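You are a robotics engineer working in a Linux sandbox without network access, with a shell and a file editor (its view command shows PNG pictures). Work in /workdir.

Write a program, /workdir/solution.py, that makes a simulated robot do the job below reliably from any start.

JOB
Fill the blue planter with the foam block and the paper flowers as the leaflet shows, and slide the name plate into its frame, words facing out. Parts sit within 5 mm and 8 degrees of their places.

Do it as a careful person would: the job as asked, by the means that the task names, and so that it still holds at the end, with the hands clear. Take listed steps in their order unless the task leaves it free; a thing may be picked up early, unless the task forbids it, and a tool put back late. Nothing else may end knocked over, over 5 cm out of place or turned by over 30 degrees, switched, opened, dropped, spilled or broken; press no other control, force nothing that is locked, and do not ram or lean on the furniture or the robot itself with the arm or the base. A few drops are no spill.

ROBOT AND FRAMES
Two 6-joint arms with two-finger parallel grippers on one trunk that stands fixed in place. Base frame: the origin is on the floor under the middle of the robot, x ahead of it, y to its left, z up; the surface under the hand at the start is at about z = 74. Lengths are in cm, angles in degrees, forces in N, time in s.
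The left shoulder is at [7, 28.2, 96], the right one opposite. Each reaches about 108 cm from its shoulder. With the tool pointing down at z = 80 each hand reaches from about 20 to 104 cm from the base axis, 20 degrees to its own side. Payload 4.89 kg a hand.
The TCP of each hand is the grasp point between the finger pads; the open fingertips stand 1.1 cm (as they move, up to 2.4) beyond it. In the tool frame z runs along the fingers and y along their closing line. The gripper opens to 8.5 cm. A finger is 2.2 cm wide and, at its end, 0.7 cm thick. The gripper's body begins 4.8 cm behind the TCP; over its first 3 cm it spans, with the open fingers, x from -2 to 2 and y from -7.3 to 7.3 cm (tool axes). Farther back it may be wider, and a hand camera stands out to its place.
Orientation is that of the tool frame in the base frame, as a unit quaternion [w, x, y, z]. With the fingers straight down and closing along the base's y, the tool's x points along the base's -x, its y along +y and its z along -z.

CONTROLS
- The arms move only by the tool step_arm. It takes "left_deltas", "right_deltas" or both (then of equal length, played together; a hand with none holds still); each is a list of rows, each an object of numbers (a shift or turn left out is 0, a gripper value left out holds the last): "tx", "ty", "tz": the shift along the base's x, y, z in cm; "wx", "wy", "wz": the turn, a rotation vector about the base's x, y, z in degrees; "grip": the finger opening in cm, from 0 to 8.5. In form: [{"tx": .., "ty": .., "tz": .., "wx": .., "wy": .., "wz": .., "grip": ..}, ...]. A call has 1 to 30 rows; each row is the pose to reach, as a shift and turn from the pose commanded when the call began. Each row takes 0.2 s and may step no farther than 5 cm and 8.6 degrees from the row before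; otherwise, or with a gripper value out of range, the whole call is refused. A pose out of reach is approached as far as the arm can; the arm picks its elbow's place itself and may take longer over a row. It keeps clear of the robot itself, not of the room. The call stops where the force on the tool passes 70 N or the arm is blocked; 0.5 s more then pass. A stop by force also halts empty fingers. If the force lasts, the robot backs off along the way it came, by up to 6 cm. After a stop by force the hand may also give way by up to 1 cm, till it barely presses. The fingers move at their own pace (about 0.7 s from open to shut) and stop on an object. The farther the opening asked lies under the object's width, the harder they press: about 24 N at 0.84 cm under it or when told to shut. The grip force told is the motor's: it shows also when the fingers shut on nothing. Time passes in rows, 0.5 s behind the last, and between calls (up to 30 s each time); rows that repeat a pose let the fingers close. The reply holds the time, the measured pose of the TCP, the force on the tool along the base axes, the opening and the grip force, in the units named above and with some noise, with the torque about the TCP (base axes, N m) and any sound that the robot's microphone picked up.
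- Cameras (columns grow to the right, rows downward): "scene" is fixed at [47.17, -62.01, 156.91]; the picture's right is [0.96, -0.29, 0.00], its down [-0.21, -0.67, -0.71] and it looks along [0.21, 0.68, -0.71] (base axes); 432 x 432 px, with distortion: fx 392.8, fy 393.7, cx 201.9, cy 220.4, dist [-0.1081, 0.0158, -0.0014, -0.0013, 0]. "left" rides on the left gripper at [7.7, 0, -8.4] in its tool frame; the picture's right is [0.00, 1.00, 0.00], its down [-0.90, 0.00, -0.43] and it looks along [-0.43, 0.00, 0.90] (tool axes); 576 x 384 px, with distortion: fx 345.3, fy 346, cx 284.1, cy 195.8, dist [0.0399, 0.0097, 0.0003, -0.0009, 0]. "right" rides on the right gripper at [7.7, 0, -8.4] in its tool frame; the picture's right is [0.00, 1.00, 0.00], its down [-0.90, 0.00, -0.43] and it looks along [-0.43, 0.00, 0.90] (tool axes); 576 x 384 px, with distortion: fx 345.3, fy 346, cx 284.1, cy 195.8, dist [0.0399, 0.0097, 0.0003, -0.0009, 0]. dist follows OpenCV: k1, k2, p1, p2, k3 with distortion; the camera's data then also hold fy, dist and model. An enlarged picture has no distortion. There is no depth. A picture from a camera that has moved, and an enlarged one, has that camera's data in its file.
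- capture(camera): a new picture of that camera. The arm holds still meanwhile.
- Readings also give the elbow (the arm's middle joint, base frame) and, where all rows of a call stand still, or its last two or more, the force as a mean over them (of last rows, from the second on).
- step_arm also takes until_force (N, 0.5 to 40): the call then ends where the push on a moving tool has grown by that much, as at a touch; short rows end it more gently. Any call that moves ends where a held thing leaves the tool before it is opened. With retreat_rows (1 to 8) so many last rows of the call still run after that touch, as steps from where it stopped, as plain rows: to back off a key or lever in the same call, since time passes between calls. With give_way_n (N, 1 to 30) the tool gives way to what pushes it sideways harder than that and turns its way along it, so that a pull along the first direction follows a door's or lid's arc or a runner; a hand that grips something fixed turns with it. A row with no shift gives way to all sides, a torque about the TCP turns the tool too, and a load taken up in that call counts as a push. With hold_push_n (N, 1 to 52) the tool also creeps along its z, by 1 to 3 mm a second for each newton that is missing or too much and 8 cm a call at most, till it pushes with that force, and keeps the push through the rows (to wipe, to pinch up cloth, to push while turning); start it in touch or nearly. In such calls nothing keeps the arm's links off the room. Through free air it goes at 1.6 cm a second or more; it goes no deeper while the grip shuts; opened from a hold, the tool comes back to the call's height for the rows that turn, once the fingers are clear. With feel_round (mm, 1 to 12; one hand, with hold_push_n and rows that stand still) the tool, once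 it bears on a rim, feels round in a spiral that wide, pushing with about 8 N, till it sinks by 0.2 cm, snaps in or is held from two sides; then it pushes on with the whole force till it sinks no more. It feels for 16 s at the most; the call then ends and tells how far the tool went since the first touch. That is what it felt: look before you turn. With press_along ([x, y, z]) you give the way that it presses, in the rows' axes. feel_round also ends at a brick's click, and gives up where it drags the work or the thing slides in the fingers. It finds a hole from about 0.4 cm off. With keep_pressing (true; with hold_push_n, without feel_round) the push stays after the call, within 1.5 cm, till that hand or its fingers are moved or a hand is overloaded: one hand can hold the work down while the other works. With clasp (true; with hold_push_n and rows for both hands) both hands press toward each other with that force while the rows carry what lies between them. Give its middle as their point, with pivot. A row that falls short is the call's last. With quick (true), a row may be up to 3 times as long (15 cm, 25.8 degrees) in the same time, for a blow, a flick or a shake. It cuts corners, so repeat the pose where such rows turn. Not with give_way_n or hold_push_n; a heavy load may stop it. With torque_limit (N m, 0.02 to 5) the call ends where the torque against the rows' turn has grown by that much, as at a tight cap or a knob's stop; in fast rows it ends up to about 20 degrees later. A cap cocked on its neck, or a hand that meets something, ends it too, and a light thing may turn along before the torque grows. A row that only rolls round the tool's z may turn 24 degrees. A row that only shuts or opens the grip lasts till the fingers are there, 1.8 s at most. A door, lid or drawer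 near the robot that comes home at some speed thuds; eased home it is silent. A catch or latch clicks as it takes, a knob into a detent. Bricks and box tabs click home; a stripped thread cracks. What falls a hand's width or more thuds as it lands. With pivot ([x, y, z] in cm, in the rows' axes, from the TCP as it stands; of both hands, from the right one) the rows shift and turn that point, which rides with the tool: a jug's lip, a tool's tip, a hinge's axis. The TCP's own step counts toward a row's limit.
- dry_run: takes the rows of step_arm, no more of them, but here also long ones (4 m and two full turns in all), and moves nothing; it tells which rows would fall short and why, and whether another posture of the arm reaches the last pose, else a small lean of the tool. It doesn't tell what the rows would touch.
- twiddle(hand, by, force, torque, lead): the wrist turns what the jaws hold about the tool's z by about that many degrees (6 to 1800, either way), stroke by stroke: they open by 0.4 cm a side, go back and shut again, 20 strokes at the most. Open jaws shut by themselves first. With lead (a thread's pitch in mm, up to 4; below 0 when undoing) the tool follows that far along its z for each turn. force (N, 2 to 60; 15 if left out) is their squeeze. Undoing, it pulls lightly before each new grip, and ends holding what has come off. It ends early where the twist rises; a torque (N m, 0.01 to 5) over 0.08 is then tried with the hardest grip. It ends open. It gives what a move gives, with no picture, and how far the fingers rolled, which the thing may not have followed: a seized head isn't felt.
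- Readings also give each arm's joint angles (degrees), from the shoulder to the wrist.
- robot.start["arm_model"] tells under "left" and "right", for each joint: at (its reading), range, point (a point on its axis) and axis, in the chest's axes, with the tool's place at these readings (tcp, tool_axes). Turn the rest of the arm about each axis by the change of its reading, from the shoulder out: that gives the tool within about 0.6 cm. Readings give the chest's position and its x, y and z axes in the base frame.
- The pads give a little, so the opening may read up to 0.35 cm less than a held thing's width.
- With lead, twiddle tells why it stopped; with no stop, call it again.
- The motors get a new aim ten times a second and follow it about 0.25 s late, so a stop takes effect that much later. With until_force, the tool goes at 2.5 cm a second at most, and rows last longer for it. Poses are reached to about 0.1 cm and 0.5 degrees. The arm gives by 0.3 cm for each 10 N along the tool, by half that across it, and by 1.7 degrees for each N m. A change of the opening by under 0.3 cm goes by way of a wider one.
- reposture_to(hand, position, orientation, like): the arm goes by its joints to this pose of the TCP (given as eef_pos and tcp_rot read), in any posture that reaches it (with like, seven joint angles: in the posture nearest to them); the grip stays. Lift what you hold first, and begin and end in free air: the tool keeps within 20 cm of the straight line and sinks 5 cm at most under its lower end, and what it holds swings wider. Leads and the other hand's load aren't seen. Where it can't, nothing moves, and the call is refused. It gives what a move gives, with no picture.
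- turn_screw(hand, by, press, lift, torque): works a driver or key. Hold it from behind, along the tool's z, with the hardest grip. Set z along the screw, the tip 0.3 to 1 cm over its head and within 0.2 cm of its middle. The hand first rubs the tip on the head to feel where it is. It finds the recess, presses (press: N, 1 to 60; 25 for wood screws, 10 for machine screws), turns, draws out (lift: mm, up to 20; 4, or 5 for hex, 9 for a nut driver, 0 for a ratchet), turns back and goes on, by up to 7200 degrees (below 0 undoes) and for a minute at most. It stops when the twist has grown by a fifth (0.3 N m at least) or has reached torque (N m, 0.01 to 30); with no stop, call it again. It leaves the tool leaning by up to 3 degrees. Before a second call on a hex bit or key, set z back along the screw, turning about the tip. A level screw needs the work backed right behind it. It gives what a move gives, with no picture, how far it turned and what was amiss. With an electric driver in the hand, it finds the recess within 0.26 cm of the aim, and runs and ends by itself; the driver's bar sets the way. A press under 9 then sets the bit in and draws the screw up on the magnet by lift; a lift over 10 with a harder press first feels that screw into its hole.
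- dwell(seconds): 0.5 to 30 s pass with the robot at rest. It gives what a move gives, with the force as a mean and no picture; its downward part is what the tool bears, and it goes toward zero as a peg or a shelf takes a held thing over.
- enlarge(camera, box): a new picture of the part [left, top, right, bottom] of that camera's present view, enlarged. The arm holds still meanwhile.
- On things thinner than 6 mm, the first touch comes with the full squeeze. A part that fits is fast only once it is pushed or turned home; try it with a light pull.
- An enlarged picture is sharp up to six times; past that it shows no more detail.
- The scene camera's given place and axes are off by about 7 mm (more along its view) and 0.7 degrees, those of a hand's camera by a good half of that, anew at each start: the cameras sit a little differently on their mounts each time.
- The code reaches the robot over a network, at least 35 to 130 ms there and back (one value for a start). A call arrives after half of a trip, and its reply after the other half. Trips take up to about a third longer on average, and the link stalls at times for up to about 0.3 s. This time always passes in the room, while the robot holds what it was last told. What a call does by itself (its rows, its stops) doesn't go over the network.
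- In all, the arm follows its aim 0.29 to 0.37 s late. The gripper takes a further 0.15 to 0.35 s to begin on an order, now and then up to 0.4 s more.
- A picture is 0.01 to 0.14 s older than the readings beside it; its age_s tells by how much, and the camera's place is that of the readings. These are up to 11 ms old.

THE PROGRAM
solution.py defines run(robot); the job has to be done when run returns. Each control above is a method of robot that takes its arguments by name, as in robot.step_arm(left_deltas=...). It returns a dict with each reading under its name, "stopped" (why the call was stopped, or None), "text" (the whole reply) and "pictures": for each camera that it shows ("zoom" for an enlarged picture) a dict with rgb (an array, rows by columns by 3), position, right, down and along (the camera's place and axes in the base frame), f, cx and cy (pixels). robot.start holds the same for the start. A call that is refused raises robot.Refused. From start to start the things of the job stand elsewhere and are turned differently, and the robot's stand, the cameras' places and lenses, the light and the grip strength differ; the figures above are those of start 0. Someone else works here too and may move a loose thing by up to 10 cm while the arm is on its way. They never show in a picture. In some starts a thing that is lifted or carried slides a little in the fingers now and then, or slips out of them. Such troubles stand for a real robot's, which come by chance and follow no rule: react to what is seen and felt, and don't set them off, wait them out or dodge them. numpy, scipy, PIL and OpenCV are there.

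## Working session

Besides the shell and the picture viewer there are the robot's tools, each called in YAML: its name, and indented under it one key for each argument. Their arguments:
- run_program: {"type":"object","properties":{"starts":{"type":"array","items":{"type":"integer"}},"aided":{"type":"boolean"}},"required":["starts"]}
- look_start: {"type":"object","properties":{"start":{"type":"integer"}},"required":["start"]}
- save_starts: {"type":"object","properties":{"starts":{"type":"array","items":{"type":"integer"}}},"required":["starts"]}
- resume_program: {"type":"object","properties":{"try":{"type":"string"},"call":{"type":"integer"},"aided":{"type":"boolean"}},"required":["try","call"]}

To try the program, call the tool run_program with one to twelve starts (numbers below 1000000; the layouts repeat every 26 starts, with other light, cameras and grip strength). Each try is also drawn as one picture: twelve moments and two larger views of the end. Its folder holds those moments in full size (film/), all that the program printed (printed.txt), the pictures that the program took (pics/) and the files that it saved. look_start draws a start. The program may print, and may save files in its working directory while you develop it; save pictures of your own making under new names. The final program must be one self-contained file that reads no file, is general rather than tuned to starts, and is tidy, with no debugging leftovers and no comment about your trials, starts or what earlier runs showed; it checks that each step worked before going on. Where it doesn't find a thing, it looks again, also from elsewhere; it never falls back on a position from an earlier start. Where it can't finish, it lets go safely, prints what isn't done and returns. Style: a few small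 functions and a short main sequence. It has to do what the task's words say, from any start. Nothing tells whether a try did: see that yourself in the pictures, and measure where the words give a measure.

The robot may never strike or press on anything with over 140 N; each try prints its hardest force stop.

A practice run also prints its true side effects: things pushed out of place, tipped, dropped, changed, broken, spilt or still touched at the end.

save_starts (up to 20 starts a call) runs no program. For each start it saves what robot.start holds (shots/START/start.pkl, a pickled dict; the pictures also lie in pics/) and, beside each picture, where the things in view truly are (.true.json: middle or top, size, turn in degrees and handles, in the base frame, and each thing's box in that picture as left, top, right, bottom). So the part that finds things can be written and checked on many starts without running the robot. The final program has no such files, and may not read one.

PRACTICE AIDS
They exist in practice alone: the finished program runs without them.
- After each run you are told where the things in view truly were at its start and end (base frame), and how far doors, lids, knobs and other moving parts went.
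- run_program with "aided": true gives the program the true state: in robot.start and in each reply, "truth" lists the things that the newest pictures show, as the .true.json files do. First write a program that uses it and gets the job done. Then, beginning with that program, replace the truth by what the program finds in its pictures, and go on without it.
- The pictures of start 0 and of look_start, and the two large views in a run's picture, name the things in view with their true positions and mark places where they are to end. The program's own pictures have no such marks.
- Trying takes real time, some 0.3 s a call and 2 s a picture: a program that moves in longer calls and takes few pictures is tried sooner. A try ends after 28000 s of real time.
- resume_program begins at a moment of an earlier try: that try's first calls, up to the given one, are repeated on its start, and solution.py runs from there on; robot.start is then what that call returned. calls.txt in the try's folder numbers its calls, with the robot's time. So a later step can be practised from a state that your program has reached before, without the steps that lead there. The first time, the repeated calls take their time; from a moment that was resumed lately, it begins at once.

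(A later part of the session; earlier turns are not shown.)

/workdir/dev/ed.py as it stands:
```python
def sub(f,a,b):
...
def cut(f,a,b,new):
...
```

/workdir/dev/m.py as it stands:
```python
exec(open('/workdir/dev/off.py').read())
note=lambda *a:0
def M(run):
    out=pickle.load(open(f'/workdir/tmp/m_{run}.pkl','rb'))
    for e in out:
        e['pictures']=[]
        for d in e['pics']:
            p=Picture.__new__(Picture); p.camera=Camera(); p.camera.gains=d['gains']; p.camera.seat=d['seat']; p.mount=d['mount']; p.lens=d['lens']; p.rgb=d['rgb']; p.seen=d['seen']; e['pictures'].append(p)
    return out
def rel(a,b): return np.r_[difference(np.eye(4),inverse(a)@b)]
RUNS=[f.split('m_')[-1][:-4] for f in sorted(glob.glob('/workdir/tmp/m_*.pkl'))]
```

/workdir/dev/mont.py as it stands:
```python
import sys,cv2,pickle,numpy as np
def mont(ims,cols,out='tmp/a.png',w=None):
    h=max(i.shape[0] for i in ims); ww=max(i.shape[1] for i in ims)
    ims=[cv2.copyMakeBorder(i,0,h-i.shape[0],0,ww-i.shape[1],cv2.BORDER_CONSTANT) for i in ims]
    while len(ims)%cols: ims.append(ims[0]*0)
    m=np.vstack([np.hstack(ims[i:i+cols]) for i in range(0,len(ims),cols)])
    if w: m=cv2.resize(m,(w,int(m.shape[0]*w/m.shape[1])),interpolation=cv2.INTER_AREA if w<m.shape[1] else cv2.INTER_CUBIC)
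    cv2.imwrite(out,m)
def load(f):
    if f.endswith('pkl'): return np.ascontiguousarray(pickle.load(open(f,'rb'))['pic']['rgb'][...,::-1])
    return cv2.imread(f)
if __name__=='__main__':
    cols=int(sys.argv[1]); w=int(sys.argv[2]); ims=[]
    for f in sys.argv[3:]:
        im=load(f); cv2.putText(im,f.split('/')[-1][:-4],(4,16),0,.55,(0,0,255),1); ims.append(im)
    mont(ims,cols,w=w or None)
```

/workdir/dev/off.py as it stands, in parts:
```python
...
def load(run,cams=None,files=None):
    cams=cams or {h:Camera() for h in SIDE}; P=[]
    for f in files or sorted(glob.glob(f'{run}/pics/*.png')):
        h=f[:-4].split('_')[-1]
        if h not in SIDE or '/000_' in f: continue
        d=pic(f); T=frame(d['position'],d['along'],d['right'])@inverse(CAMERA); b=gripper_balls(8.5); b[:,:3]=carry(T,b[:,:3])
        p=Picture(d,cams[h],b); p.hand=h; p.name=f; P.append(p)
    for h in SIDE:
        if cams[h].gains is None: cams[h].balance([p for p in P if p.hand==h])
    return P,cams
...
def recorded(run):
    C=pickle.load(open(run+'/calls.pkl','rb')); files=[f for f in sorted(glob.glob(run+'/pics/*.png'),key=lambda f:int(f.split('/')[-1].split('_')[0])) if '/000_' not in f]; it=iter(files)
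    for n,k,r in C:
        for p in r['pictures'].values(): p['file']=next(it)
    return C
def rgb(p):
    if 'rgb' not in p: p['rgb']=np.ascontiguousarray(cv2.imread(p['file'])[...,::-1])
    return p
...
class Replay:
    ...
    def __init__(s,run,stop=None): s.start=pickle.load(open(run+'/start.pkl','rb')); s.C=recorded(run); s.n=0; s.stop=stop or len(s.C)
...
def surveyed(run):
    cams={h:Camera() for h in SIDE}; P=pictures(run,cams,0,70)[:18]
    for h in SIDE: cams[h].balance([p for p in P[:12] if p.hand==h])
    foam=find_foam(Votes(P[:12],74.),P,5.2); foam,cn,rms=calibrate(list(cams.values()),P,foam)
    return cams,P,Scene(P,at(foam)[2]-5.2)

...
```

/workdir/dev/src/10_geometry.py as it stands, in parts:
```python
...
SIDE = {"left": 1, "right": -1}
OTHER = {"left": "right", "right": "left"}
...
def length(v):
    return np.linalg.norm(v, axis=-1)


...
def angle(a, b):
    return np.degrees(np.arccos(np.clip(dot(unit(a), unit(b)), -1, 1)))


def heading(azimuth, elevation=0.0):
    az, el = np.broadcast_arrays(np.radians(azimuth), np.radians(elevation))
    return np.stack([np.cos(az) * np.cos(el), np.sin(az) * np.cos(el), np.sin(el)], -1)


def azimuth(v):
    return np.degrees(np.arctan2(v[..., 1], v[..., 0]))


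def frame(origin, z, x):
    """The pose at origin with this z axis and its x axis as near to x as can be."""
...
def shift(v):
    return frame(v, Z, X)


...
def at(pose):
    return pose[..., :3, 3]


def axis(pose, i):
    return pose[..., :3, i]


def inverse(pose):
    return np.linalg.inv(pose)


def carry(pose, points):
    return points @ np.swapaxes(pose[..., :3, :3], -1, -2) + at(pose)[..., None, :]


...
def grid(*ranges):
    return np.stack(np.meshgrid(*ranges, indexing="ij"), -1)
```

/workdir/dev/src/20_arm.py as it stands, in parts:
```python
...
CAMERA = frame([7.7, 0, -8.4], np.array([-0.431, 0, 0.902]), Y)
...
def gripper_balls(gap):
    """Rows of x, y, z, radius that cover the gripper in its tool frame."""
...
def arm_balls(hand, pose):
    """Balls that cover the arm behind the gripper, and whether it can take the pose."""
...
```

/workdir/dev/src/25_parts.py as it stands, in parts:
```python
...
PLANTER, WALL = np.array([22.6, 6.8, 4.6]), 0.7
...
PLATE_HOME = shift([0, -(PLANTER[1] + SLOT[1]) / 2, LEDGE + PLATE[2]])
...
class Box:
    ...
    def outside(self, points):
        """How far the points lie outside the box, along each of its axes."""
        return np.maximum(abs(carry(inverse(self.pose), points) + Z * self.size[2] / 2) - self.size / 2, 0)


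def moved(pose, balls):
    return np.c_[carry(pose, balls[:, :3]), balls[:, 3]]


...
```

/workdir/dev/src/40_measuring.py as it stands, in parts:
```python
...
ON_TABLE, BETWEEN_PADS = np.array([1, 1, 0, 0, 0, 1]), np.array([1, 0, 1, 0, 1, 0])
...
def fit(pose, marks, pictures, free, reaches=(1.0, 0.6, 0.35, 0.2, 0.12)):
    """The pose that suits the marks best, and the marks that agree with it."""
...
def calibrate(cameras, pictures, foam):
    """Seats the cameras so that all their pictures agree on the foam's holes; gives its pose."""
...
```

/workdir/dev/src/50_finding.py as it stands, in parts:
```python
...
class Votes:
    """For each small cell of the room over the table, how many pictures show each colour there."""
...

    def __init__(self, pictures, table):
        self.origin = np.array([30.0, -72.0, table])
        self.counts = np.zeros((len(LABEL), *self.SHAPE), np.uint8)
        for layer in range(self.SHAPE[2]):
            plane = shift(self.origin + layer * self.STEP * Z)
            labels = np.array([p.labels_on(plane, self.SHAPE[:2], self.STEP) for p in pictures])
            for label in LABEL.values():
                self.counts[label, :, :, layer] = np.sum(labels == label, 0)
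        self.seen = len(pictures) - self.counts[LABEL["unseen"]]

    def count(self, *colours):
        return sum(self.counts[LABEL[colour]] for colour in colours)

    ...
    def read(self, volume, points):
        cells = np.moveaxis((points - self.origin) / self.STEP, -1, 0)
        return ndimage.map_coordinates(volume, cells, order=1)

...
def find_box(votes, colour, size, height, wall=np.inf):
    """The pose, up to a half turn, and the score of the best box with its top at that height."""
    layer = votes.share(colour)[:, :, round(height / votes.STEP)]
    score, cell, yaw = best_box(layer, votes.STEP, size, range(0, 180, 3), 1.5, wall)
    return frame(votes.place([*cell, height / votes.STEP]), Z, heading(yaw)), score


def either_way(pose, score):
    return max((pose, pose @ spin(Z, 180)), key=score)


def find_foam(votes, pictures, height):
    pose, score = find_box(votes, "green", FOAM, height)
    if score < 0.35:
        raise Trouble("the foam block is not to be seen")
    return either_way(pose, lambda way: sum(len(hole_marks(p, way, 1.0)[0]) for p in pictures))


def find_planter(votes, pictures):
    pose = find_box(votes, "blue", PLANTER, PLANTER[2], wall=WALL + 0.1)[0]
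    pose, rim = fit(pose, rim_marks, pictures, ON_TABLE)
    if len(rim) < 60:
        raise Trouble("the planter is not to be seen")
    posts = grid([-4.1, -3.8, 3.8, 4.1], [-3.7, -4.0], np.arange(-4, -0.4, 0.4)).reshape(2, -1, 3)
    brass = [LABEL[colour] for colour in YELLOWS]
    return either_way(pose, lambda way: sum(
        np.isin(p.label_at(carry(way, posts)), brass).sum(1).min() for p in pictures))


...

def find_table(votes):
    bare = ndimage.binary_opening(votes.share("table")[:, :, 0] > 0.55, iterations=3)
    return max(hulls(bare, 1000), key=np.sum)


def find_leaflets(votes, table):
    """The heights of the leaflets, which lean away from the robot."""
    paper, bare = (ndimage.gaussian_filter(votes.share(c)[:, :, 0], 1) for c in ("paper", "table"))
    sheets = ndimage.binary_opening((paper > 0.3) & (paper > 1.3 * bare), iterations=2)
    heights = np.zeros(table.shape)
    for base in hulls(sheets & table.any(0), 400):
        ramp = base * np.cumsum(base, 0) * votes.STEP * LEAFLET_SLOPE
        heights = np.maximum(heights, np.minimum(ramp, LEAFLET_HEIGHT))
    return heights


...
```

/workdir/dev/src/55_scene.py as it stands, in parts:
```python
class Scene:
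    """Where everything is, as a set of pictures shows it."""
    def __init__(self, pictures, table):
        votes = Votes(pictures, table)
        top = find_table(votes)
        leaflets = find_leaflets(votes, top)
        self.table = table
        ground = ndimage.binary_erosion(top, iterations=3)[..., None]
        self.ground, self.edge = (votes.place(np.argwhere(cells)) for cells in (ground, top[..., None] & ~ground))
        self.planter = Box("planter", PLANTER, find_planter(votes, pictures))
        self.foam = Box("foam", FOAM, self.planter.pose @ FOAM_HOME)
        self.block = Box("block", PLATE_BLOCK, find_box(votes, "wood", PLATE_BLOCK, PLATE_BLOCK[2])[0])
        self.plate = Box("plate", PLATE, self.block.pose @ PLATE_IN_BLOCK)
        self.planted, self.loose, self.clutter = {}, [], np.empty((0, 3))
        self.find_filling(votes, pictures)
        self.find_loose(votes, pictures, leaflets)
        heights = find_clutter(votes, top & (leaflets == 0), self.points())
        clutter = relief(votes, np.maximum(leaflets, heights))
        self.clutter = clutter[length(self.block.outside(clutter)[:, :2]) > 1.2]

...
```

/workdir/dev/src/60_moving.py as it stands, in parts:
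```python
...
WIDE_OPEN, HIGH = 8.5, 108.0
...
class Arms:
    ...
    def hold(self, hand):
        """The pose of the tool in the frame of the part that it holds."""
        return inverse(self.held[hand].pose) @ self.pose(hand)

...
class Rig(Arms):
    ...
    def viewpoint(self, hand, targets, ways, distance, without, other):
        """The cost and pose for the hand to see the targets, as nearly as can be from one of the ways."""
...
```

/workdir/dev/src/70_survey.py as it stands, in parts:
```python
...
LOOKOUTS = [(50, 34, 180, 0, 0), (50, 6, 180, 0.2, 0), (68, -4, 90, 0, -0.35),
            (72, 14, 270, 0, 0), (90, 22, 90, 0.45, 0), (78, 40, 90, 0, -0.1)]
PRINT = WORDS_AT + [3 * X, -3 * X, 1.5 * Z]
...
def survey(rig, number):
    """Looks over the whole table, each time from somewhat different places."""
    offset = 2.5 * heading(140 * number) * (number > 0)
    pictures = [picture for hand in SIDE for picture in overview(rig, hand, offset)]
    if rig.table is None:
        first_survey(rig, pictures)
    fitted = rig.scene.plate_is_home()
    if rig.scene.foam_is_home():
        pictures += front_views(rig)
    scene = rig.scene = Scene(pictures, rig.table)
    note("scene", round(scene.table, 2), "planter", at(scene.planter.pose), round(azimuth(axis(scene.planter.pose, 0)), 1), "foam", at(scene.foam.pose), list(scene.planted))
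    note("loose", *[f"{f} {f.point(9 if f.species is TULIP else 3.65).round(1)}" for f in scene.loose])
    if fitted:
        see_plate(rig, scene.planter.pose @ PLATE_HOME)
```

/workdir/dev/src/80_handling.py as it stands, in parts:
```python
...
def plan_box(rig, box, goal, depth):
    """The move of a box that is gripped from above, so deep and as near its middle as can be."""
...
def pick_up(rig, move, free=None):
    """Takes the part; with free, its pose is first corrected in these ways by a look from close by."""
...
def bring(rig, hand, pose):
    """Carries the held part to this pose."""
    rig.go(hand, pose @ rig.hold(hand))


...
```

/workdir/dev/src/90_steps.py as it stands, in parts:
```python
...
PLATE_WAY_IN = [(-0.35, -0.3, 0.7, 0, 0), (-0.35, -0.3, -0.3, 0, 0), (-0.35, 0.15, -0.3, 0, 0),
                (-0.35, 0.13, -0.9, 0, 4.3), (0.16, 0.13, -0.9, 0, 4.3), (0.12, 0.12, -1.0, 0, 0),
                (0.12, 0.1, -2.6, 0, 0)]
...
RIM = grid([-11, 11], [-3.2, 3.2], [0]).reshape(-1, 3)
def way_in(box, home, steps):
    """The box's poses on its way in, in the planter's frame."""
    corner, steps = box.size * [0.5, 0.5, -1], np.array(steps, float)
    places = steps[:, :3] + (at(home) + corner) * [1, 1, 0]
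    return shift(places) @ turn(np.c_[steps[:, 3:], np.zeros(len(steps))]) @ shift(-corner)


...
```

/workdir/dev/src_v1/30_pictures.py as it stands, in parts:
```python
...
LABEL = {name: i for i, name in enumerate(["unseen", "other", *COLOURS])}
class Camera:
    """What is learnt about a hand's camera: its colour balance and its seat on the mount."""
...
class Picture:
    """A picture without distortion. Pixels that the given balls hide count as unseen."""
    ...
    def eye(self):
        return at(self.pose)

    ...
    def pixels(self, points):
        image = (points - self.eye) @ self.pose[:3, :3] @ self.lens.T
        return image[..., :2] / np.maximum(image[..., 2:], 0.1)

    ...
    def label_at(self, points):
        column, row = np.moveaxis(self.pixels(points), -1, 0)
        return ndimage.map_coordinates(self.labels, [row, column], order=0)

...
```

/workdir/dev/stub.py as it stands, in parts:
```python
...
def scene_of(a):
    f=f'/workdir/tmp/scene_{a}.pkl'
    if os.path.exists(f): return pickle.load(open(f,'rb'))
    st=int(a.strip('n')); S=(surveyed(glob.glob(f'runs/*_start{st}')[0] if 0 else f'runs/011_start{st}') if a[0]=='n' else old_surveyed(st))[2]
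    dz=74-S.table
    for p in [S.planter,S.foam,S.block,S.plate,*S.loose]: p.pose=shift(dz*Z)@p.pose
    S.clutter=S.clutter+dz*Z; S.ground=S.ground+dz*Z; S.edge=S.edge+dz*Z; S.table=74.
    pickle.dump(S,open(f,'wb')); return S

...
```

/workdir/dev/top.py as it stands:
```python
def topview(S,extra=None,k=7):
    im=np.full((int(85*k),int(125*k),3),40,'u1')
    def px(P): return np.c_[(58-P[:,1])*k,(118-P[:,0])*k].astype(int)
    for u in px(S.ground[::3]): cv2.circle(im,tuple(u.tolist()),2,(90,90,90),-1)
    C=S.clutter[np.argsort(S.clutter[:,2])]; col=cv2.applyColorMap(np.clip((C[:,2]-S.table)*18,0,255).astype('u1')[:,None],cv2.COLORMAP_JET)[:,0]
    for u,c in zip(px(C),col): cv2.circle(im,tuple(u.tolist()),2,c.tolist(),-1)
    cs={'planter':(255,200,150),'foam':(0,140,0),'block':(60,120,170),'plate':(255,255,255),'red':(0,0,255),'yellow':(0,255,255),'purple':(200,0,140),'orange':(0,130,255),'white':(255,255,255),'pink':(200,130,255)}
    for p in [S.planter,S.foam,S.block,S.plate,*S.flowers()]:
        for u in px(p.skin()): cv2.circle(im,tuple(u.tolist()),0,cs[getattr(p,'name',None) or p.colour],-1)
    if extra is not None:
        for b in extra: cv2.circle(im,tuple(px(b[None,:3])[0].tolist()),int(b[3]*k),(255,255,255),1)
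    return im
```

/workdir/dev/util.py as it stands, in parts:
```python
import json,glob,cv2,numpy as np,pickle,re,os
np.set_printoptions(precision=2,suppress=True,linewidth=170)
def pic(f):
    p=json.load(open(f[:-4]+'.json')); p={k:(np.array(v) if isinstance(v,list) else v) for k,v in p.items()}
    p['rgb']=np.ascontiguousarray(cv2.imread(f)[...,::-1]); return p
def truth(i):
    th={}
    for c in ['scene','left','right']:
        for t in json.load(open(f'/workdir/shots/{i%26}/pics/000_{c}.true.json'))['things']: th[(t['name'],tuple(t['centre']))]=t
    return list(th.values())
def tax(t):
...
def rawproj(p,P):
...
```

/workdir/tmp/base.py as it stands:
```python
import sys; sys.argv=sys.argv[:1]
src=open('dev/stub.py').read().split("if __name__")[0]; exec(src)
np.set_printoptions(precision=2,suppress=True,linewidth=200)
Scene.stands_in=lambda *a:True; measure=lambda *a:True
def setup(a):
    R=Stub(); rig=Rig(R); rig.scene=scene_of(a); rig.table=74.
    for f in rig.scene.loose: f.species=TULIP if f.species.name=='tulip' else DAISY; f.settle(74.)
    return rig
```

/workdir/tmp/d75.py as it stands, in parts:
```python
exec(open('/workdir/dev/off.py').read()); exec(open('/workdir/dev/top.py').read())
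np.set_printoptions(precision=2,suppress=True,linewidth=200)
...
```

```bash
cd /workdir; cat > tmp/t.py <<'E'
exec(open('/workdir/dev/m.py').read())
ims=[]
for run in RUNS:
    E=M(run)
    for a,e in zip(E[:-1],E[1:]):
        if e['name']=='plate' and (e['free']==BETWEEN_PADS).all():
            w=e['pictures'][-1]
            v=carry(inverse(e['pose']),w.eye[None])[0]
            s=f"{run[4:]} {e['n']} n{len(e['pictures'])} az {round(azimuth(v)+90)} el {round(90-angle(v,Z))}"
            for nm,fr in (('w',BETWEEN_PADS),('xyz',np.array([1,1,1,0,1,0]))):
                q,ag=fit(e['pose'],plate_marks,[w],fr); s+=f'  {nm} {len(ag)} {rel(e["pose"],q)[[0,1,2,4]]}'
                if nm=='w' and len(e['pictures'])==1 and e['ok']:
                    im=w.rgb[...,::-1].copy(); c=carry(q,np.array([[-4,-.15,0],[4,-.15,0],[4,-.15,-4.4],[-4,-.15,-4.4]]))
                    cv2.polylines(im,[(w.pixels(c)*16).astype(np.int32)],True,(0,0,255),1,cv2.LINE_AA,4); ims.append(im)
            print(s)
mont(ims[:6],3,w=1700)
E
python tmp/t.py
```

```text
start64 68 n1 az -74 el 17  w 62 [-0.16 -0.    0.28 -0.35]  xyz 62 [ 0.34  0.16  0.01 -0.19]
start64 76 n3 az -68 el 29  w 68 [-0.14  0.    0.13  0.33]  xyz 67 [ 0.41  0.26 -0.28  0.58]
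start66 399 n1 az -67 el 17  w 65 [ 0.3   0.   -0.   -0.46]  xyz 65 [ 0.37  0.03 -0.04 -0.38]
start66 408 n1 az 270 el 34  w 0 [0. 0. 0. 0.]  xyz 0 [0. 0. 0. 0.]
start66 413 n1 az -78 el 16  w 0 [0.01 0.   0.01 0.12]  xyz 0 [ 0.18  0.04 -0.07  0.33]
start66 418 n1 az -32 el 19  w 80 [-0.21 -0.    0.09  0.37]  xyz 80 [-0.1   0.22 -0.04  0.33]
start66 426 n3 az -29 el 30  w 69 [-0.01  0.    0.01  0.02]  xyz 71 [ 0.18  0.39 -0.26 -0.01]
start69 81 n1 az -60 el 18  w 73 [-0.11  0.    0.24 -0.25]  xyz 73 [ 0.18  0.17  0.07 -0.07]
start69 89 n3 az -55 el 30  w 47 [0.01 0.   0.   0.2 ]  xyz 52 [ 1.64  1.38 -1.37  0.3 ]
start72 82 n1 az -58 el 17  w 75 [-0.06  0.    0.1   0.24]  xyz 75 [ 0.19  0.17 -0.06  0.19]
start72 90 n3 az -53 el 29  w 65 [-0.02  0.    0.07  0.  ]  xyz 71 [ 0.41  0.37 -0.28  0.08]
start73 96 n1 az -65 el 17  w 67 [-0.    0.    0.15 -0.09]  xyz 64 [ 0.32  0.17 -0.03 -0.03]
start73 104 n3 az -59 el 29  w 70 [ 0.02  0.   -0.02  0.06]  xyz 70 [ 0.37  0.22 -0.28  0.12]
start74 96 n1 az 59 el 18  w 58 [ 0.04  0.    0.31 -0.22]  xyz 70 [-0.29  0.23  0.1  -0.16]
start74 104 n3 az 53 el 30  w 36 [0.08 0.   0.04 0.17]  xyz 71 [-0.42  0.43 -0.38  0.11]
start77 95 n1 az -61 el 18  w 73 [ 0.16 -0.   -0.28  0.09]  xyz 74 [ 0.25  0.05 -0.33  0.22]
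start77 104 n1 az -38 el 19  w 80 [-0.08  0.    0.04  0.31]  xyz 80 [ 0.02  0.14 -0.05  0.33]
start77 112 n3 az -34 el 30  w 56 [ 0.03 -0.    0.02 -0.02]  xyz 58 [ 0.21  0.34 -0.22  0.  ]
```

View /workdir/tmp/a.png

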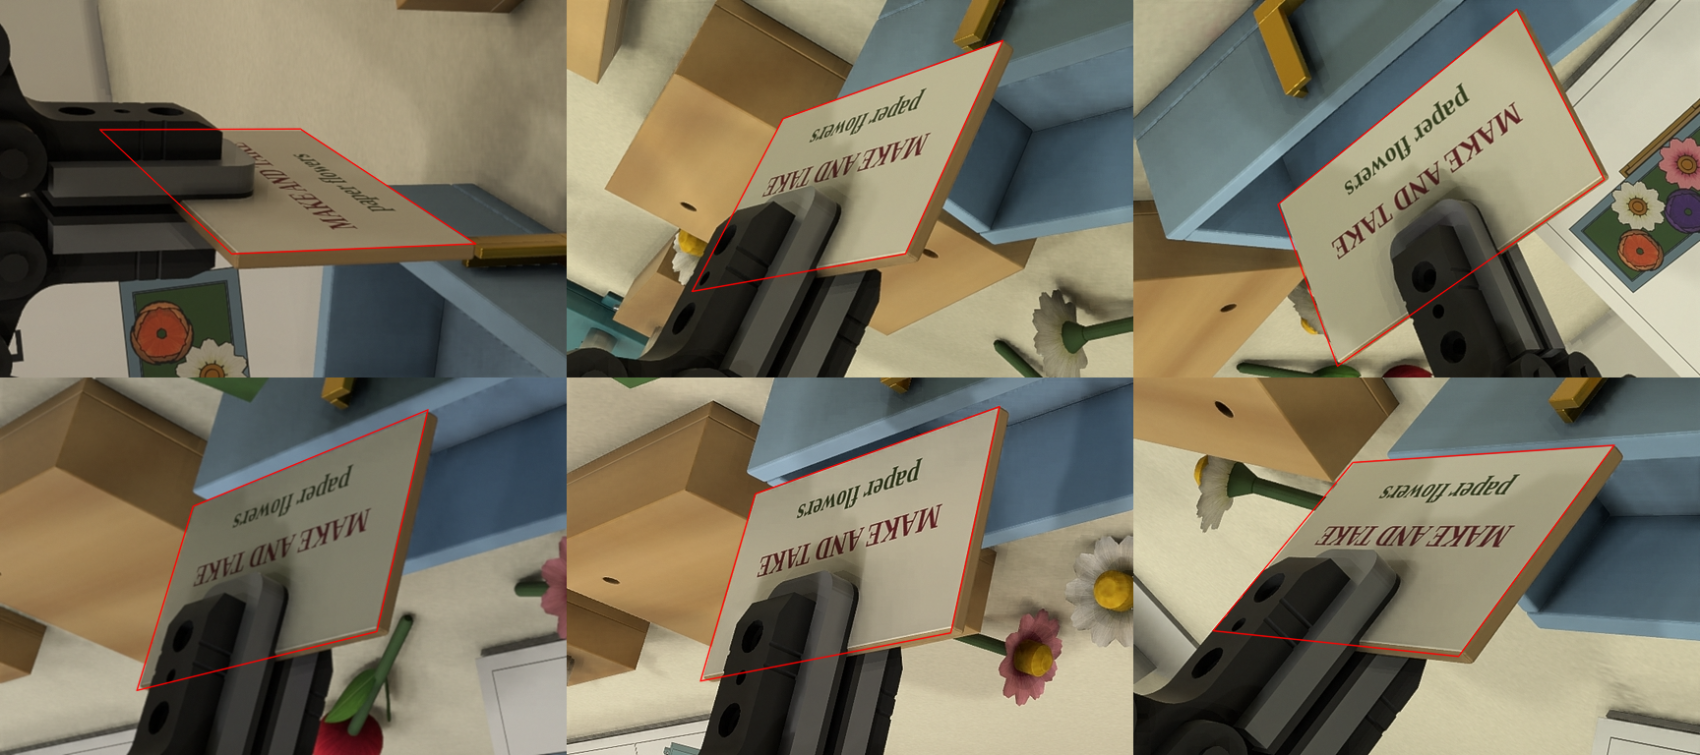

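```bash
cd /workdir; cat > tmp/t.py <<'E'
exec(open('/workdir/dev/m.py').read())
ims=[]
for run in RUNS:
    E=M(run)
    for a,e in zip(E[:-1],E[1:]):
        if e['name']=='plate' and (e['free']==BETWEEN_PADS).all() and len(e['pictures'])==1 and e['ok']:
            w=a['pictures'][1]; im=w.rgb[...,::-1].copy()
            for y in (-.15,.15):
                c=carry(e['pose'],np.array([[-4,y,0],[4,y,0],[4,y,-4.4]]))
                for u in w.pixels(c): cv2.circle(im,tuple((u*16).astype(int).tolist()),24,(0,0,255),1,cv2.LINE_AA,4)
            ims.append(cv2.resize(im[130:384,190:380],None,fx=2,fy=2,interpolation=cv2.INTER_CUBIC))
mont(ims[:8],4)
E
python tmp/t.py
```

```text
(no output)
```

View /workdir/tmp/a.png

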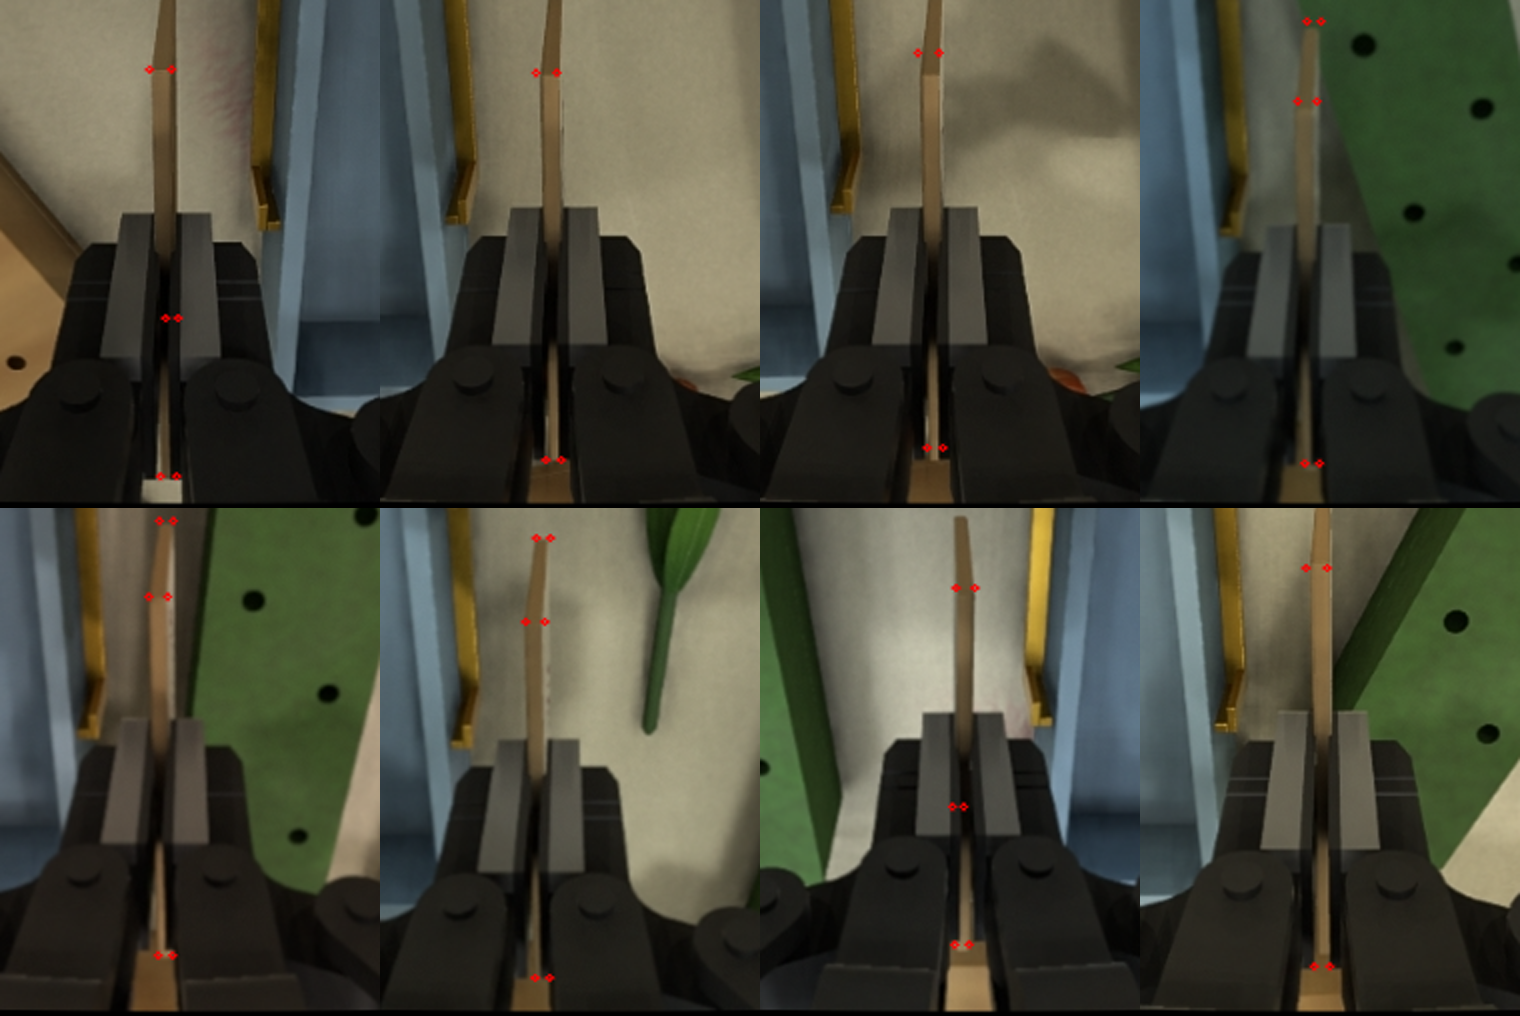

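```bash
cd /workdir; cat > tmp/e.py <<'E'
import sys; sys.path.insert(0,'dev')
from ed import *
cut('50_finding','def find_table','def find_leaflets','''def find_table(votes):
    """The cells of the table top; toward the robot and to its left it ends where the floor shows."""
    evidence = votes.count("table")[:, :, 0] - 2.8 * votes.count("other")[:, :, 0]
    sums = evidence[::-1].cumsum(0)[::-1].cumsum(1)
    near, left = np.unravel_index(sums.argmax(), sums.shape)
    top = np.zeros(sums.shape, bool)
    top[near:, :left + 1] = True
    return top


''')
sub('50_finding','''def find_planter(votes, pictures):
    pose = find_box(votes, "blue", PLANTER, PLANTER[2], wall=WALL + 0.1)[0]
    pose, rim = fit(pose, rim_marks, pictures, ON_TABLE)
''','''def find_planter(votes, pictures, hints=()):
    """The planter's pose, its front told by the brass posts. hints are poses that are worth a try."""
    box = find_box(votes, "blue", PLANTER, PLANTER[2], wall=WALL + 0.1)[0]
    guesses = [*hints, *box @ shift(np.outer([0, -1, 1], Y) * (PLANTER[1] - WALL))]
    pose, rim = max((fit(guess, rim_marks, pictures, ON_TABLE) for guess in guesses), key=lambda found: len(found[1]))
''')
sub('55_scene','def __init__(self, pictures, table):','def __init__(self, pictures, table, earlier=None):')
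sub('55_scene','find_planter(votes, pictures))','find_planter(votes, pictures, [earlier.planter.pose] if earlier else []))')
sub('70_survey','Scene(pictures, rig.table)','Scene(pictures, rig.table, rig.scene)')
E
python tmp/e.py; cat dev/ed.py; cat > tmp/cache.py <<'E'
exec(open('/workdir/dev/off.py').read()); exec(open('/workdir/dev/top.py').read())
note=lambda *a:0
from multiprocessing import Pool
def f(a):
    run=glob.glob(f'runs/01[1345]_start{a}')[-1]
    if os.path.exists(run+'/calls.pkl'): S=surveyed(run)[2]
    else:
        files=sorted(glob.glob(run+'/pics/*.png'),key=lambda f:int(f.split('/')[-1].split('_')[0])); files=[f for f in files if '/000_' not in f]
        P,cams=load(run,files=files[:18]); foam=find_foam(Votes(P[:12],74.),P,5.2); foam,cn,rms=calibrate(list(cams.values()),P,foam); S=Scene(P,at(foam)[2]-5.2)
    dz=74-S.table
    for p in [S.planter,S.foam,S.block,S.plate,*S.loose]: p.pose=shift(dz*Z)@p.pose
    S.clutter=S.clutter+dz*Z; S.ground=S.ground+dz*Z; S.edge=S.edge+dz*Z; S.table=74.
    pickle.dump(S,open(f'tmp/scene_{a}.pkl','wb'))
    im=topview(S); cv2.putText(im,a+f' n={len(S.loose)}',(10,580),0,1.2,(255,255,255),2); return im
with Pool(2) as p: ims=p.map(f,sys.argv[1:],1)
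mont(ims,4,w=1800)
E
rm -f tmp/scene_*.pkl; time python tmp/cache.py 26 7 29 32 39 64 66 69 71 72 73 74 75 76 77 15
```

```text
def sub(f,a,b):
    f='/workdir/dev/src/'+f.replace('.py','')+'.py'; s=open(f).read(); assert s.count(a)>=1,(f,a); open(f,'w').write(s.replace(a,b))
def cut(f,a,b,new):
    f='/workdir/dev/src/'+f.replace('.py','')+'.py'; s=open(f).read(); i=s.index(a); j=s.index(b,i) if b else len(s); open(f,'w').write(s[:i]+new+s[j:])
real	1m32.677s
user	3m1.629s
sys	0m1.135s
```

View /workdir/tmp/a.png

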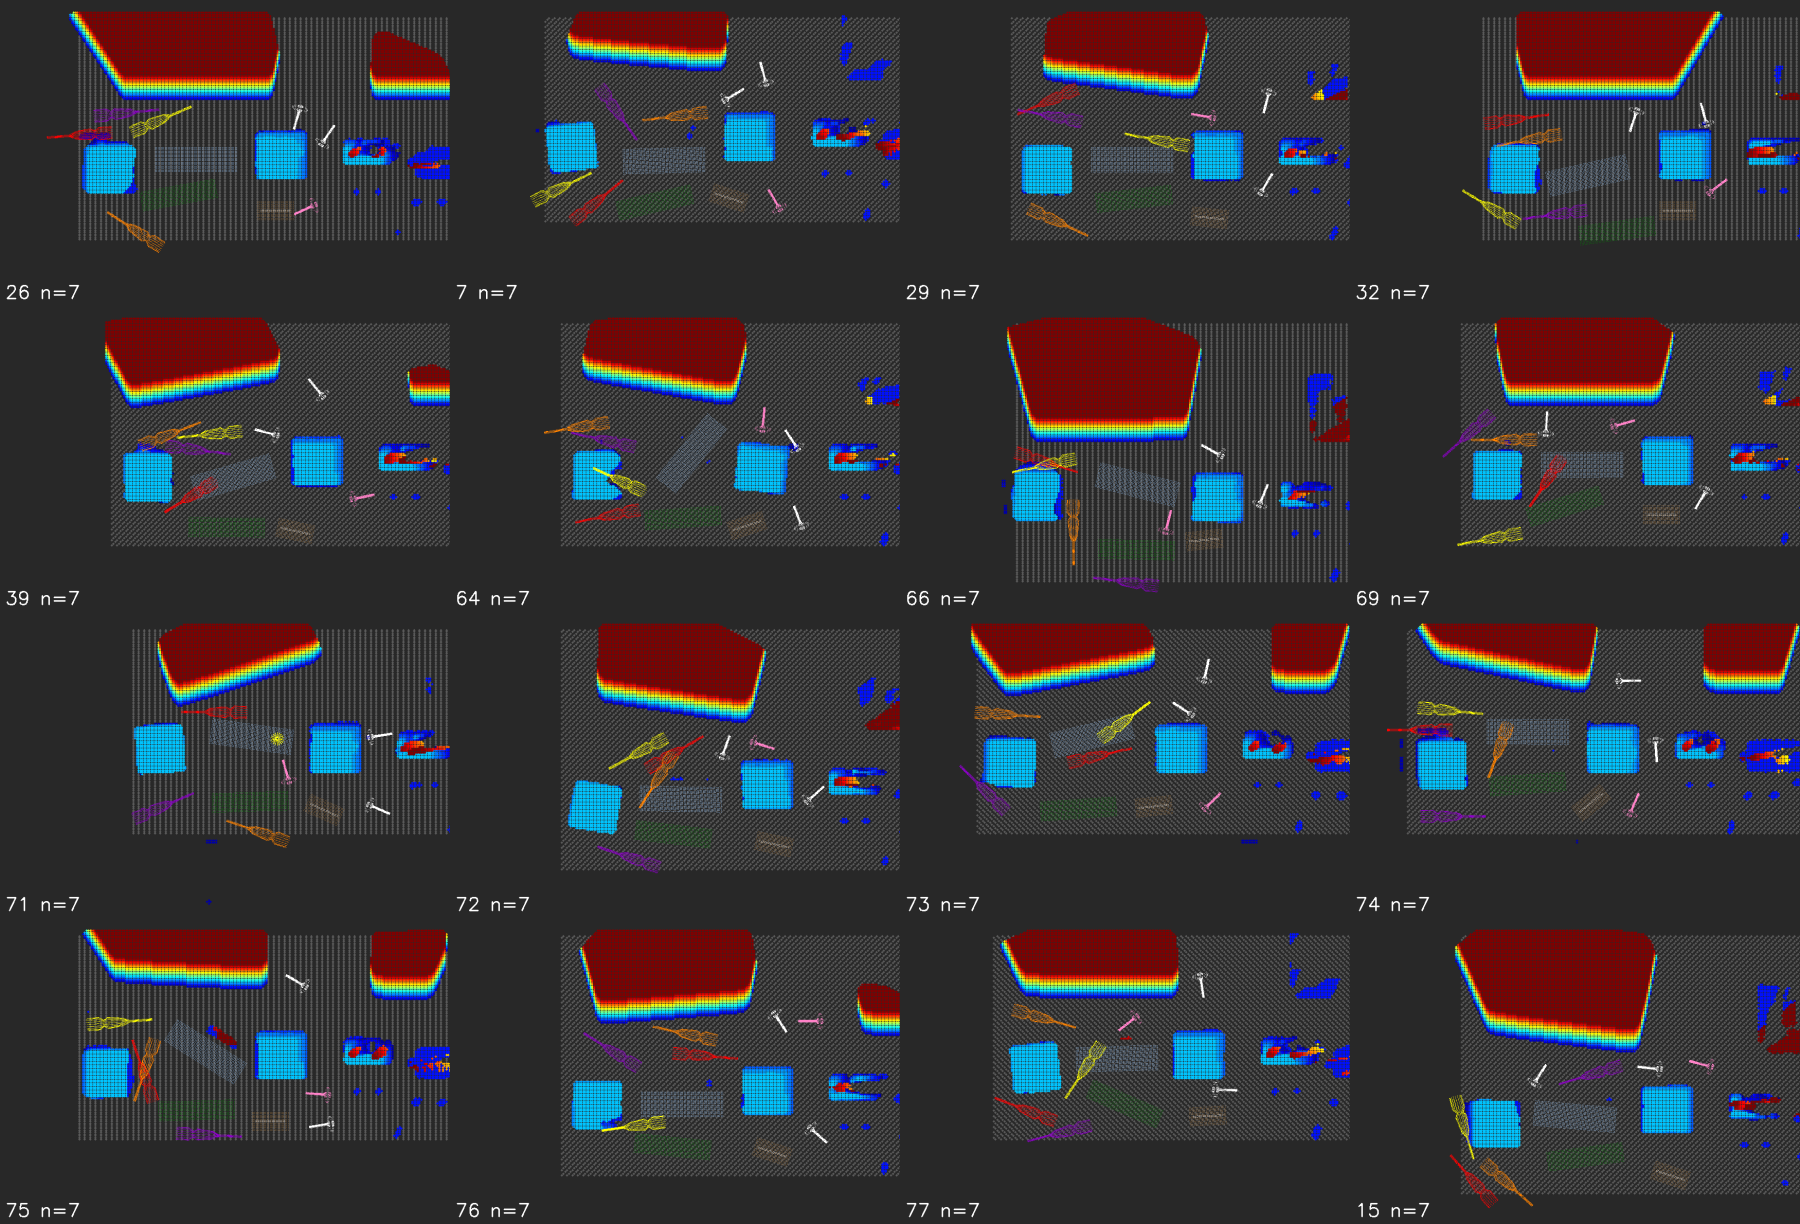

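```bash
cd /workdir; cat > tmp/t.py <<'E'
exec(open('/workdir/dev/off.py').read()); exec(open('/workdir/dev/top.py').read())
note=lambda *a:0
R=dict((r[9:],C) for r,C,t in pickle.load(open('tmp/layers.pkl','rb')))
for a in ('7','64','72','76','77','66','74','73'):
    S=pickle.load(open(f'tmp/scene_{a}.pkl','rb')); C=R['start'+a]
    d=length(S.planter.outside(S.clutter)[:,:2]); P=S.clutter[(d<4)&(S.clutter[:,2]<74.1)]
    cells=np.round((P[:,:2]-[30,-72])/.5).astype(int)
    if len(cells): print(a,len(cells),{k:round(float(C[v][tuple(cells.T)].mean()),1) for k,v in LABEL.items() if C[v][tuple(cells.T)].mean()>.2})
E
python tmp/t.py
cat > tmp/t2.py <<'E'
exec(open('tmp/base.py').read())
note=lambda *a:0
import itertools
BOT=np.array([[-4,-.15,-4.4],[4,-.15,-4.4],[-3,-.15,-2.3],[3,-.15,-2.3]])
for a in '26 7 29 39 64 66 72 75 76 77 15'.split():
    rig=setup(a); S=rig.scene; box=S.plate; pl=S.planter
    box.pose=either_way(box.pose,lambda p:axis(p,1)[0])
    stops=way_in(box,PLATE_HOME,PLATE_WAY_IN); move=plan_box(rig,box,pl.pose@stops[-1],1.3); pick_up(rig,move); hand=move.hand
    bring(rig,hand,pl.pose@shift([0,-3,7])@PLATE_HOME); out=[]
    balls=np.vstack([rig.balls(hand),rig.balls(hand,pl.pose@stops[-1]@rig.hold(hand))])
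    for marks,rim,side,h,dist in ((PRINT,RIM,40,40,30),(BOT,RIM,25,28,30),(BOT,RIM[::2],25,28,30),(BOT,RIM[::2],25,28,26),(BOT,RIM[::2],10,28,26)):
        t=np.vstack([carry(box.pose,marks),carry(pl.pose,rim)]); ways=heading(azimuth(-axis(pl.pose,1))+np.array([-side,side]),h)
        c,p=rig.viewpoint(OTHER[hand],t,ways,dist,[pl],balls); v=carry(inverse(box.pose),at(p@CAMERA)[None])[0]
        out.append(f'{c:4.0f} az{(azimuth(v)+270)%360-180:4.0f} el{90-angle(v,Z):3.0f}')
    print(a,hand,' | '.join(out))
E
python tmp/t2.py
```

```text
7 7 {'unseen': 7.1, 'other': 4.4, 'blue': 6.3}
64 11 {'unseen': 9.4, 'other': 2.4, 'paper': 2.4, 'table': 2.0, 'blue': 1.9}
72 10 {'unseen': 4.8, 'other': 0.6, 'table': 1.8, 'green': 1.3, 'blue': 9.5}
76 8 {'unseen': 7.8, 'other': 4.2, 'table': 0.2, 'blue': 5.8}
77 7 {'unseen': 10.0, 'other': 0.7, 'table': 1.0, 'blue': 6.0, 'yellow': 0.3}
66 9 {'unseen': 8.1, 'other': 3.6, 'paper': 0.2, 'table': 0.3, 'wood': 3.2, 'blue': 2.6}
74 1 {'unseen': 4.0, 'other': 13.0, 'table': 1.0}
26 right   24 az -59 el 17 |   10 az -24 el 17 |    9 az -32 el 24 |   11 az -21 el 13 |   10 az -11 el 14
7 right   24 az -61 el 17 |   10 az -26 el 17 |   10 az -23 el 15 |   10 az -23 el 14 |   16 az -23 el 14
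29 right   23 az -59 el 17 |   10 az -36 el 17 |   10 az -32 el 24 |   11 az -32 el 13 |   23 az -32 el 13
39 right   26 az -68 el 17 |   27 az -58 el 26 |   10 az -29 el 15 |   17 az -41 el 14 |   30 az -41 el 14
64 right   34 az -75 el 17 |   43 az -75 el 16 |   35 az -57 el 15 |  inf az 150 el 71 |  inf az 170 el 79
66 right   21 az -68 el 27 |    9 az -32 el 17 |    8 az -28 el 25 |    8 az -28 el 14 |   19 az -28 el 14
72 right   23 az -58 el 17 |   18 az -46 el 16 |    9 az -31 el 24 |   10 az -31 el 13 |   14 az -20 el 14
75 right   24 az -60 el 18 |   11 az -36 el 18 |   10 az  25 el 16 |   11 az -32 el 14 |   14 az -21 el 15
76 right   23 az -59 el 17 |   10 az -36 el 17 |   10 az -32 el 24 |   11 az -21 el 13 |   15 az -21 el 13
77 right   30 az -72 el 17 |   25 az -26 el 17 |   30 az -23 el 15 |   30 az -23 el 14 |   36 az -23 el 14
15 right   37 az -66 el 27 |    8 az -30 el 17 |    8 az -27 el 24 |   14 az -38 el 14 |   25 az  28 el 14
```

```bash
cd /workdir; cat > tmp/t.py <<'E'
exec(open('/workdir/dev/off.py').read())
lens=pickle.load(open('runs/015_start66/start.pkl','rb'))['pictures']['left']
def cover(L,offset=0*Z,z=75.5):
    G=grid(np.arange(105,35,-5.),np.arange(50,-56,-5.),[z])[:,:,0]; n=0; ok=[]
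    for hand,side in SIDE.items():
        for x,y,camera,lx,ly in L:
            T=frame(offset+[x,side*y-4,HIGH],np.array([lx,side*ly,-1]),heading(side*camera)); C=T@CAMERA; ok.append(bool(arm_balls(hand,T)[1]))
            d=dict(lens); d.update(position=at(C),along=axis(C,2),right=axis(C,0)); p=Picture(d,Camera(),moved(T,gripper_balls(8.5))); p.camera.gains=np.ones(3,'f4')
            n=n+(p.label_at(G)>0)
    return n,all(ok)
for L in (LOOKOUTS,LOOKOUTS+[(48,14,90,0,0)],LOOKOUTS+[(48,24,270,0,0.1)]):
    n,ok=cover(L); print(ok)
    for x,row in zip(np.arange(105,35,-5),n): print(f'{x:4d}',' '.join(f'{v:2d}' for v in row))
E
python tmp/t.py
```

```text
True
 105  0  1  2  3  3  6  6  5  5  4  4  4  4  4  6  6  6  5  3  3  2  1
 100  0  0  3  2  3  4  6  6  7  6  4  4  6  6  7  6  6  4  3  2  3  0
  95  2  2  3  4  3  5  7  8  8  8  6  6  8  9  8  7  5  5  3  4  2  2
  90  4  4  3  4  4  6  6  8  8  8  7  6  8  8  8  7  5  6  4  4  3  4
  85  2  4  5  6  5  6  6  8  7  7  5  4  6  8  8  6  6  6  5  5  5  4
  80  2  4  5  5  6  6  7  7  6  8  6  5  8  7  6  7  6  6  6  5  5  2
  75  2  3  5  5  6  6  6  7  7  7  8  7  8  7  7  6  6  6  5  5  5  2
  70  2  3  5  5  6  6  6  7  6  7  7  7  7  6  6  6  6  6  5  5  4  2
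  65  3  3  4  5  5  6  6  7  7  7  7  6  7  7  7  6  6  5  5  5  4  3
  60  3  3  4  5  5  6  6  7  6  6  5  6  7  6  6  6  6  5  5  4  4  3
  55  3  3  3  3  4  5  6  6  6  6  4  3  6  6  6  6  5  5  4  3  4  3
  50  2  2  3  3  4  5  6  6  6  5  3  2  5  5  6  6  5  5  3  3  3  2
  45  1  1  1  2  4  4  4  4  4  4  1  0  3  4  4  4  4  4  4  2  1  1
  40  0  1  1  3  3  3  3  4  3  2  1  0  1  2  4  4  3  3  3  3  1  1
True
 105  0  1  2  3  3  6  6  5  5  4  4  4  4  4  6  6  6  5  3  3  2  1
 100  0  0  3  2  3  4  6  6  7  6  4  4  6  6  7  6  6  4  3  2  3  0
  95  2  2  3  4  3  5  7  8  8  8  6  6  8  9  8  7  5  5  3  4  2  2
  90  4  4  3  4  4  6  6  9  8  8  7  6  8  8  9  7  5  6  4  4  3  4
  85  2  4  5  6  5  6  6  8  8  8  6  5  7  9  9  6  6  6  5  5  5  4
  80  2  4  5  5  6  6  7  7  8 10  8  7 10  9  6  7  6  6  6  5  5  2
  75  2  3  5  5  6  6  6  8  8  9 10  9 10  8  8  7  6  6  5  5  5  2
  70  2  3  5  5  6  7  6  8  7  8  9  9  8  7  7  7  6  7  5  5  4  2
  65  3  3  4  5  5  7  8  9  8  8  9  8  8  8  8  8  7  6  5  5  4  3
  60  3  3  4  5  5  7  8  9  8  8  7  8  9  8  8  8  7  6  5  4  4  3
  55  3  3  3  3  4  6  8  8  8  8  6  5  8  8  8  8  6  6  4  3  4  3
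  50  2  2  3  3  4  6  8  8  8  7  5  4  7  7  8  8  6  6  3  3  3  2
  45  1  1  1  2  4  5  6  6  6  6  3  2  5  6  6  6  5  5  4  2  1  1
  40  0  1  1  3  3  4  5  6  5  4  3  2  3  4  6  6  4  4  3  3  1  1
True
 105  0  1  2  3  3  6  6  5  5  4  4  4  4  4  6  6  6  5  3  3  2  1
 100  0  0  3  2  3  4  6  6  7  6  4  4  6  6  7  6  6  4  3  2  3  0
  95  2  2  3  4  3  5  7  8  8  8  6  6  8  9  8  7  5  5  3  4  2  2
  90  5  4  3  4  4  6  6  8  8  8  7  6  8  8  8  7  5  6  4  4  3  5
  85  3  5  6  7  5  6  6  8  7  7  5  4  6  8  8  6  6  6  5  6  6  5
  80  3  5  6  6  7  7  7  7  6  8  6  5  8  7  6  7  7  7  7  6  6  3
  75  2  4  6  6  7  7  7  8  7  7  8  7  8  7  7  7  7  7  6  6  6  3
  70  2  3  6  6  7  7  7  8  6  7  7  7  7  6  6  7  7  7  6  6  5  2
  65  4  4  5  6  6  7  7  8  7  7  7  6  7  7  7  7  7  6  6  6  5  4
  60  4  4  5  6  6  7  7  8  6  6  5  6  7  6  6  7  7  6  6  5  5  4
  55  4  4  4  4  5  6  7  7  6  6  4  3  6  6  6  7  6  6  5  4  5  4
  50  3  3  4  4  5  6  7  7  6  5  3  2  5  5  6  7  6  6  4  4  4  3
  45  2  2  2  3  5  5  5  5  4  4  1  0  3  4  4  5  5  5  5  3  2  2
  40  1  2  2  4  4  4  4  5  3  2  1  0  1  2  4  5  4  4  4  4  2  2
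```

```bash
cd /workdir; python - <<'E'
s=open('tmp/t.py').read().split('for L in')[0]
exec(s)
for L in ([LOOKOUTS[0],(46,8,180,0,0),(50,2,90,0,0)]+LOOKOUTS[2:],[(48,34,180,0,0),(46,8,180,0,0),(48,6,90,0,0.)]+LOOKOUTS[2:]+[(48,38,90,0,0)]):
    n,ok=cover(L); print(ok,[cover(L,2.5*heading(140*k))[1] for k in range(1,13)])
    for x,row in list(zip(np.arange(105,35,-5),n))[2::1]: print(f'{x:4d}',' '.join(f'{v:2d}' for v in row))
E
```

```text
True [True, True, True, True, True, True, True, True, True, True, True, True]
  95  1  1  2  3  3  5  6  7  7  6  4  4  6  7  7  6  5  5  3  3  2  1
  90  3  3  2  3  3  7  7  8  9  8  7  6  8  8  8  8  7  7  3  3  2  3
  85  2  3  4  4  4  6  7  9  8  8  5  4  7  9  9  7  7  5  4  4  4  3
  80  2  4  4  4  4  5  7  8  7 10  8  7 10  7  7  7  6  5  4  4  4  2
  75  2  4  5  4  5  5  5  7  7  8 10  9 10  8  7  5  5  5  4  5  5  2
  70  2  4  6  6  4  5  6  6  6  8  9  9  9  7  6  6  5  5  6  6  5  2
  65  3  3  6  6  6  6  7  8  7  8  9  8  9  8  8  7  6  6  6  6  5  3
  60  3  3  6  6  6  7  7  8  7  8  7  8  9  8  7  7  7  6  6  6  4  3
  55  3  3  5  5  5  6  7  7  7  8  6  5  8  8  7  7  7  6  5  5  4  3
  50  2  2  4  5  5  6  7  7  7  7  5  4  7  7  7  7  6  6  5  5  3  2
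  45  1  1  2  4  6  6  7  7  7  8  5  4  7  8  7  7  6  6  6  3  1  1
  40  0  1  2  4  5  5  5  7  6  6  5  4  5  6  7  7  5  5  5  4  1  1
True [True, True, True, True, True, True, True, True, True, True, True, True]
  95  1  1  2  3  3  5  6  7  7  6  4  4  6  7  7  6  5  5  3  3  2  1
  90  3  3  2  3  3  6  7  8  9  9  7  6  9  8  8  8  7  6  3  3  2  3
  85  3  3  4  4  4  6  8 10 10  9  5  4  7 10 10  8  6  5  4  4  4  3
  80  2  4  4  5  5  6  7  9  8  9  7  6  9  8  8  8  7  6  5  4  4  3
  75  2  4  6  5  6  6  6  7  8  8  9  9 10  8  8  6  6  6  5  6  6  2
  70  2  4  6  7  5  6  7  6  6  8 10  9 10  7  5  7  6  6  7  7  6  2
  65  3  3  6  7  7  7  7  7  7  9 11 10 11  8  8  7  7  7  7  7  6  3
  60  3  3  6  7  7  8  8  9  9 10  9 10 11  9  9  8  8  7  7  7  5  3
  55  3  3  5  6  6  7  8  8  9 10  8  7 10  9  9  8  8  7  6  6  5  3
  50  2  2  4  6  6  7  8  8  9  9  7  7  9  8  9  8  7  7  6  6  4  2
  45  1  1  2  5  7  7  8  8  9 10  7  6  9  9  9  8  7  7  7  4  2  1
  40  1  1  2  5  6  6  6  8  9  9  7  6  8  8  9  8  6  6  6  5  2  1
```

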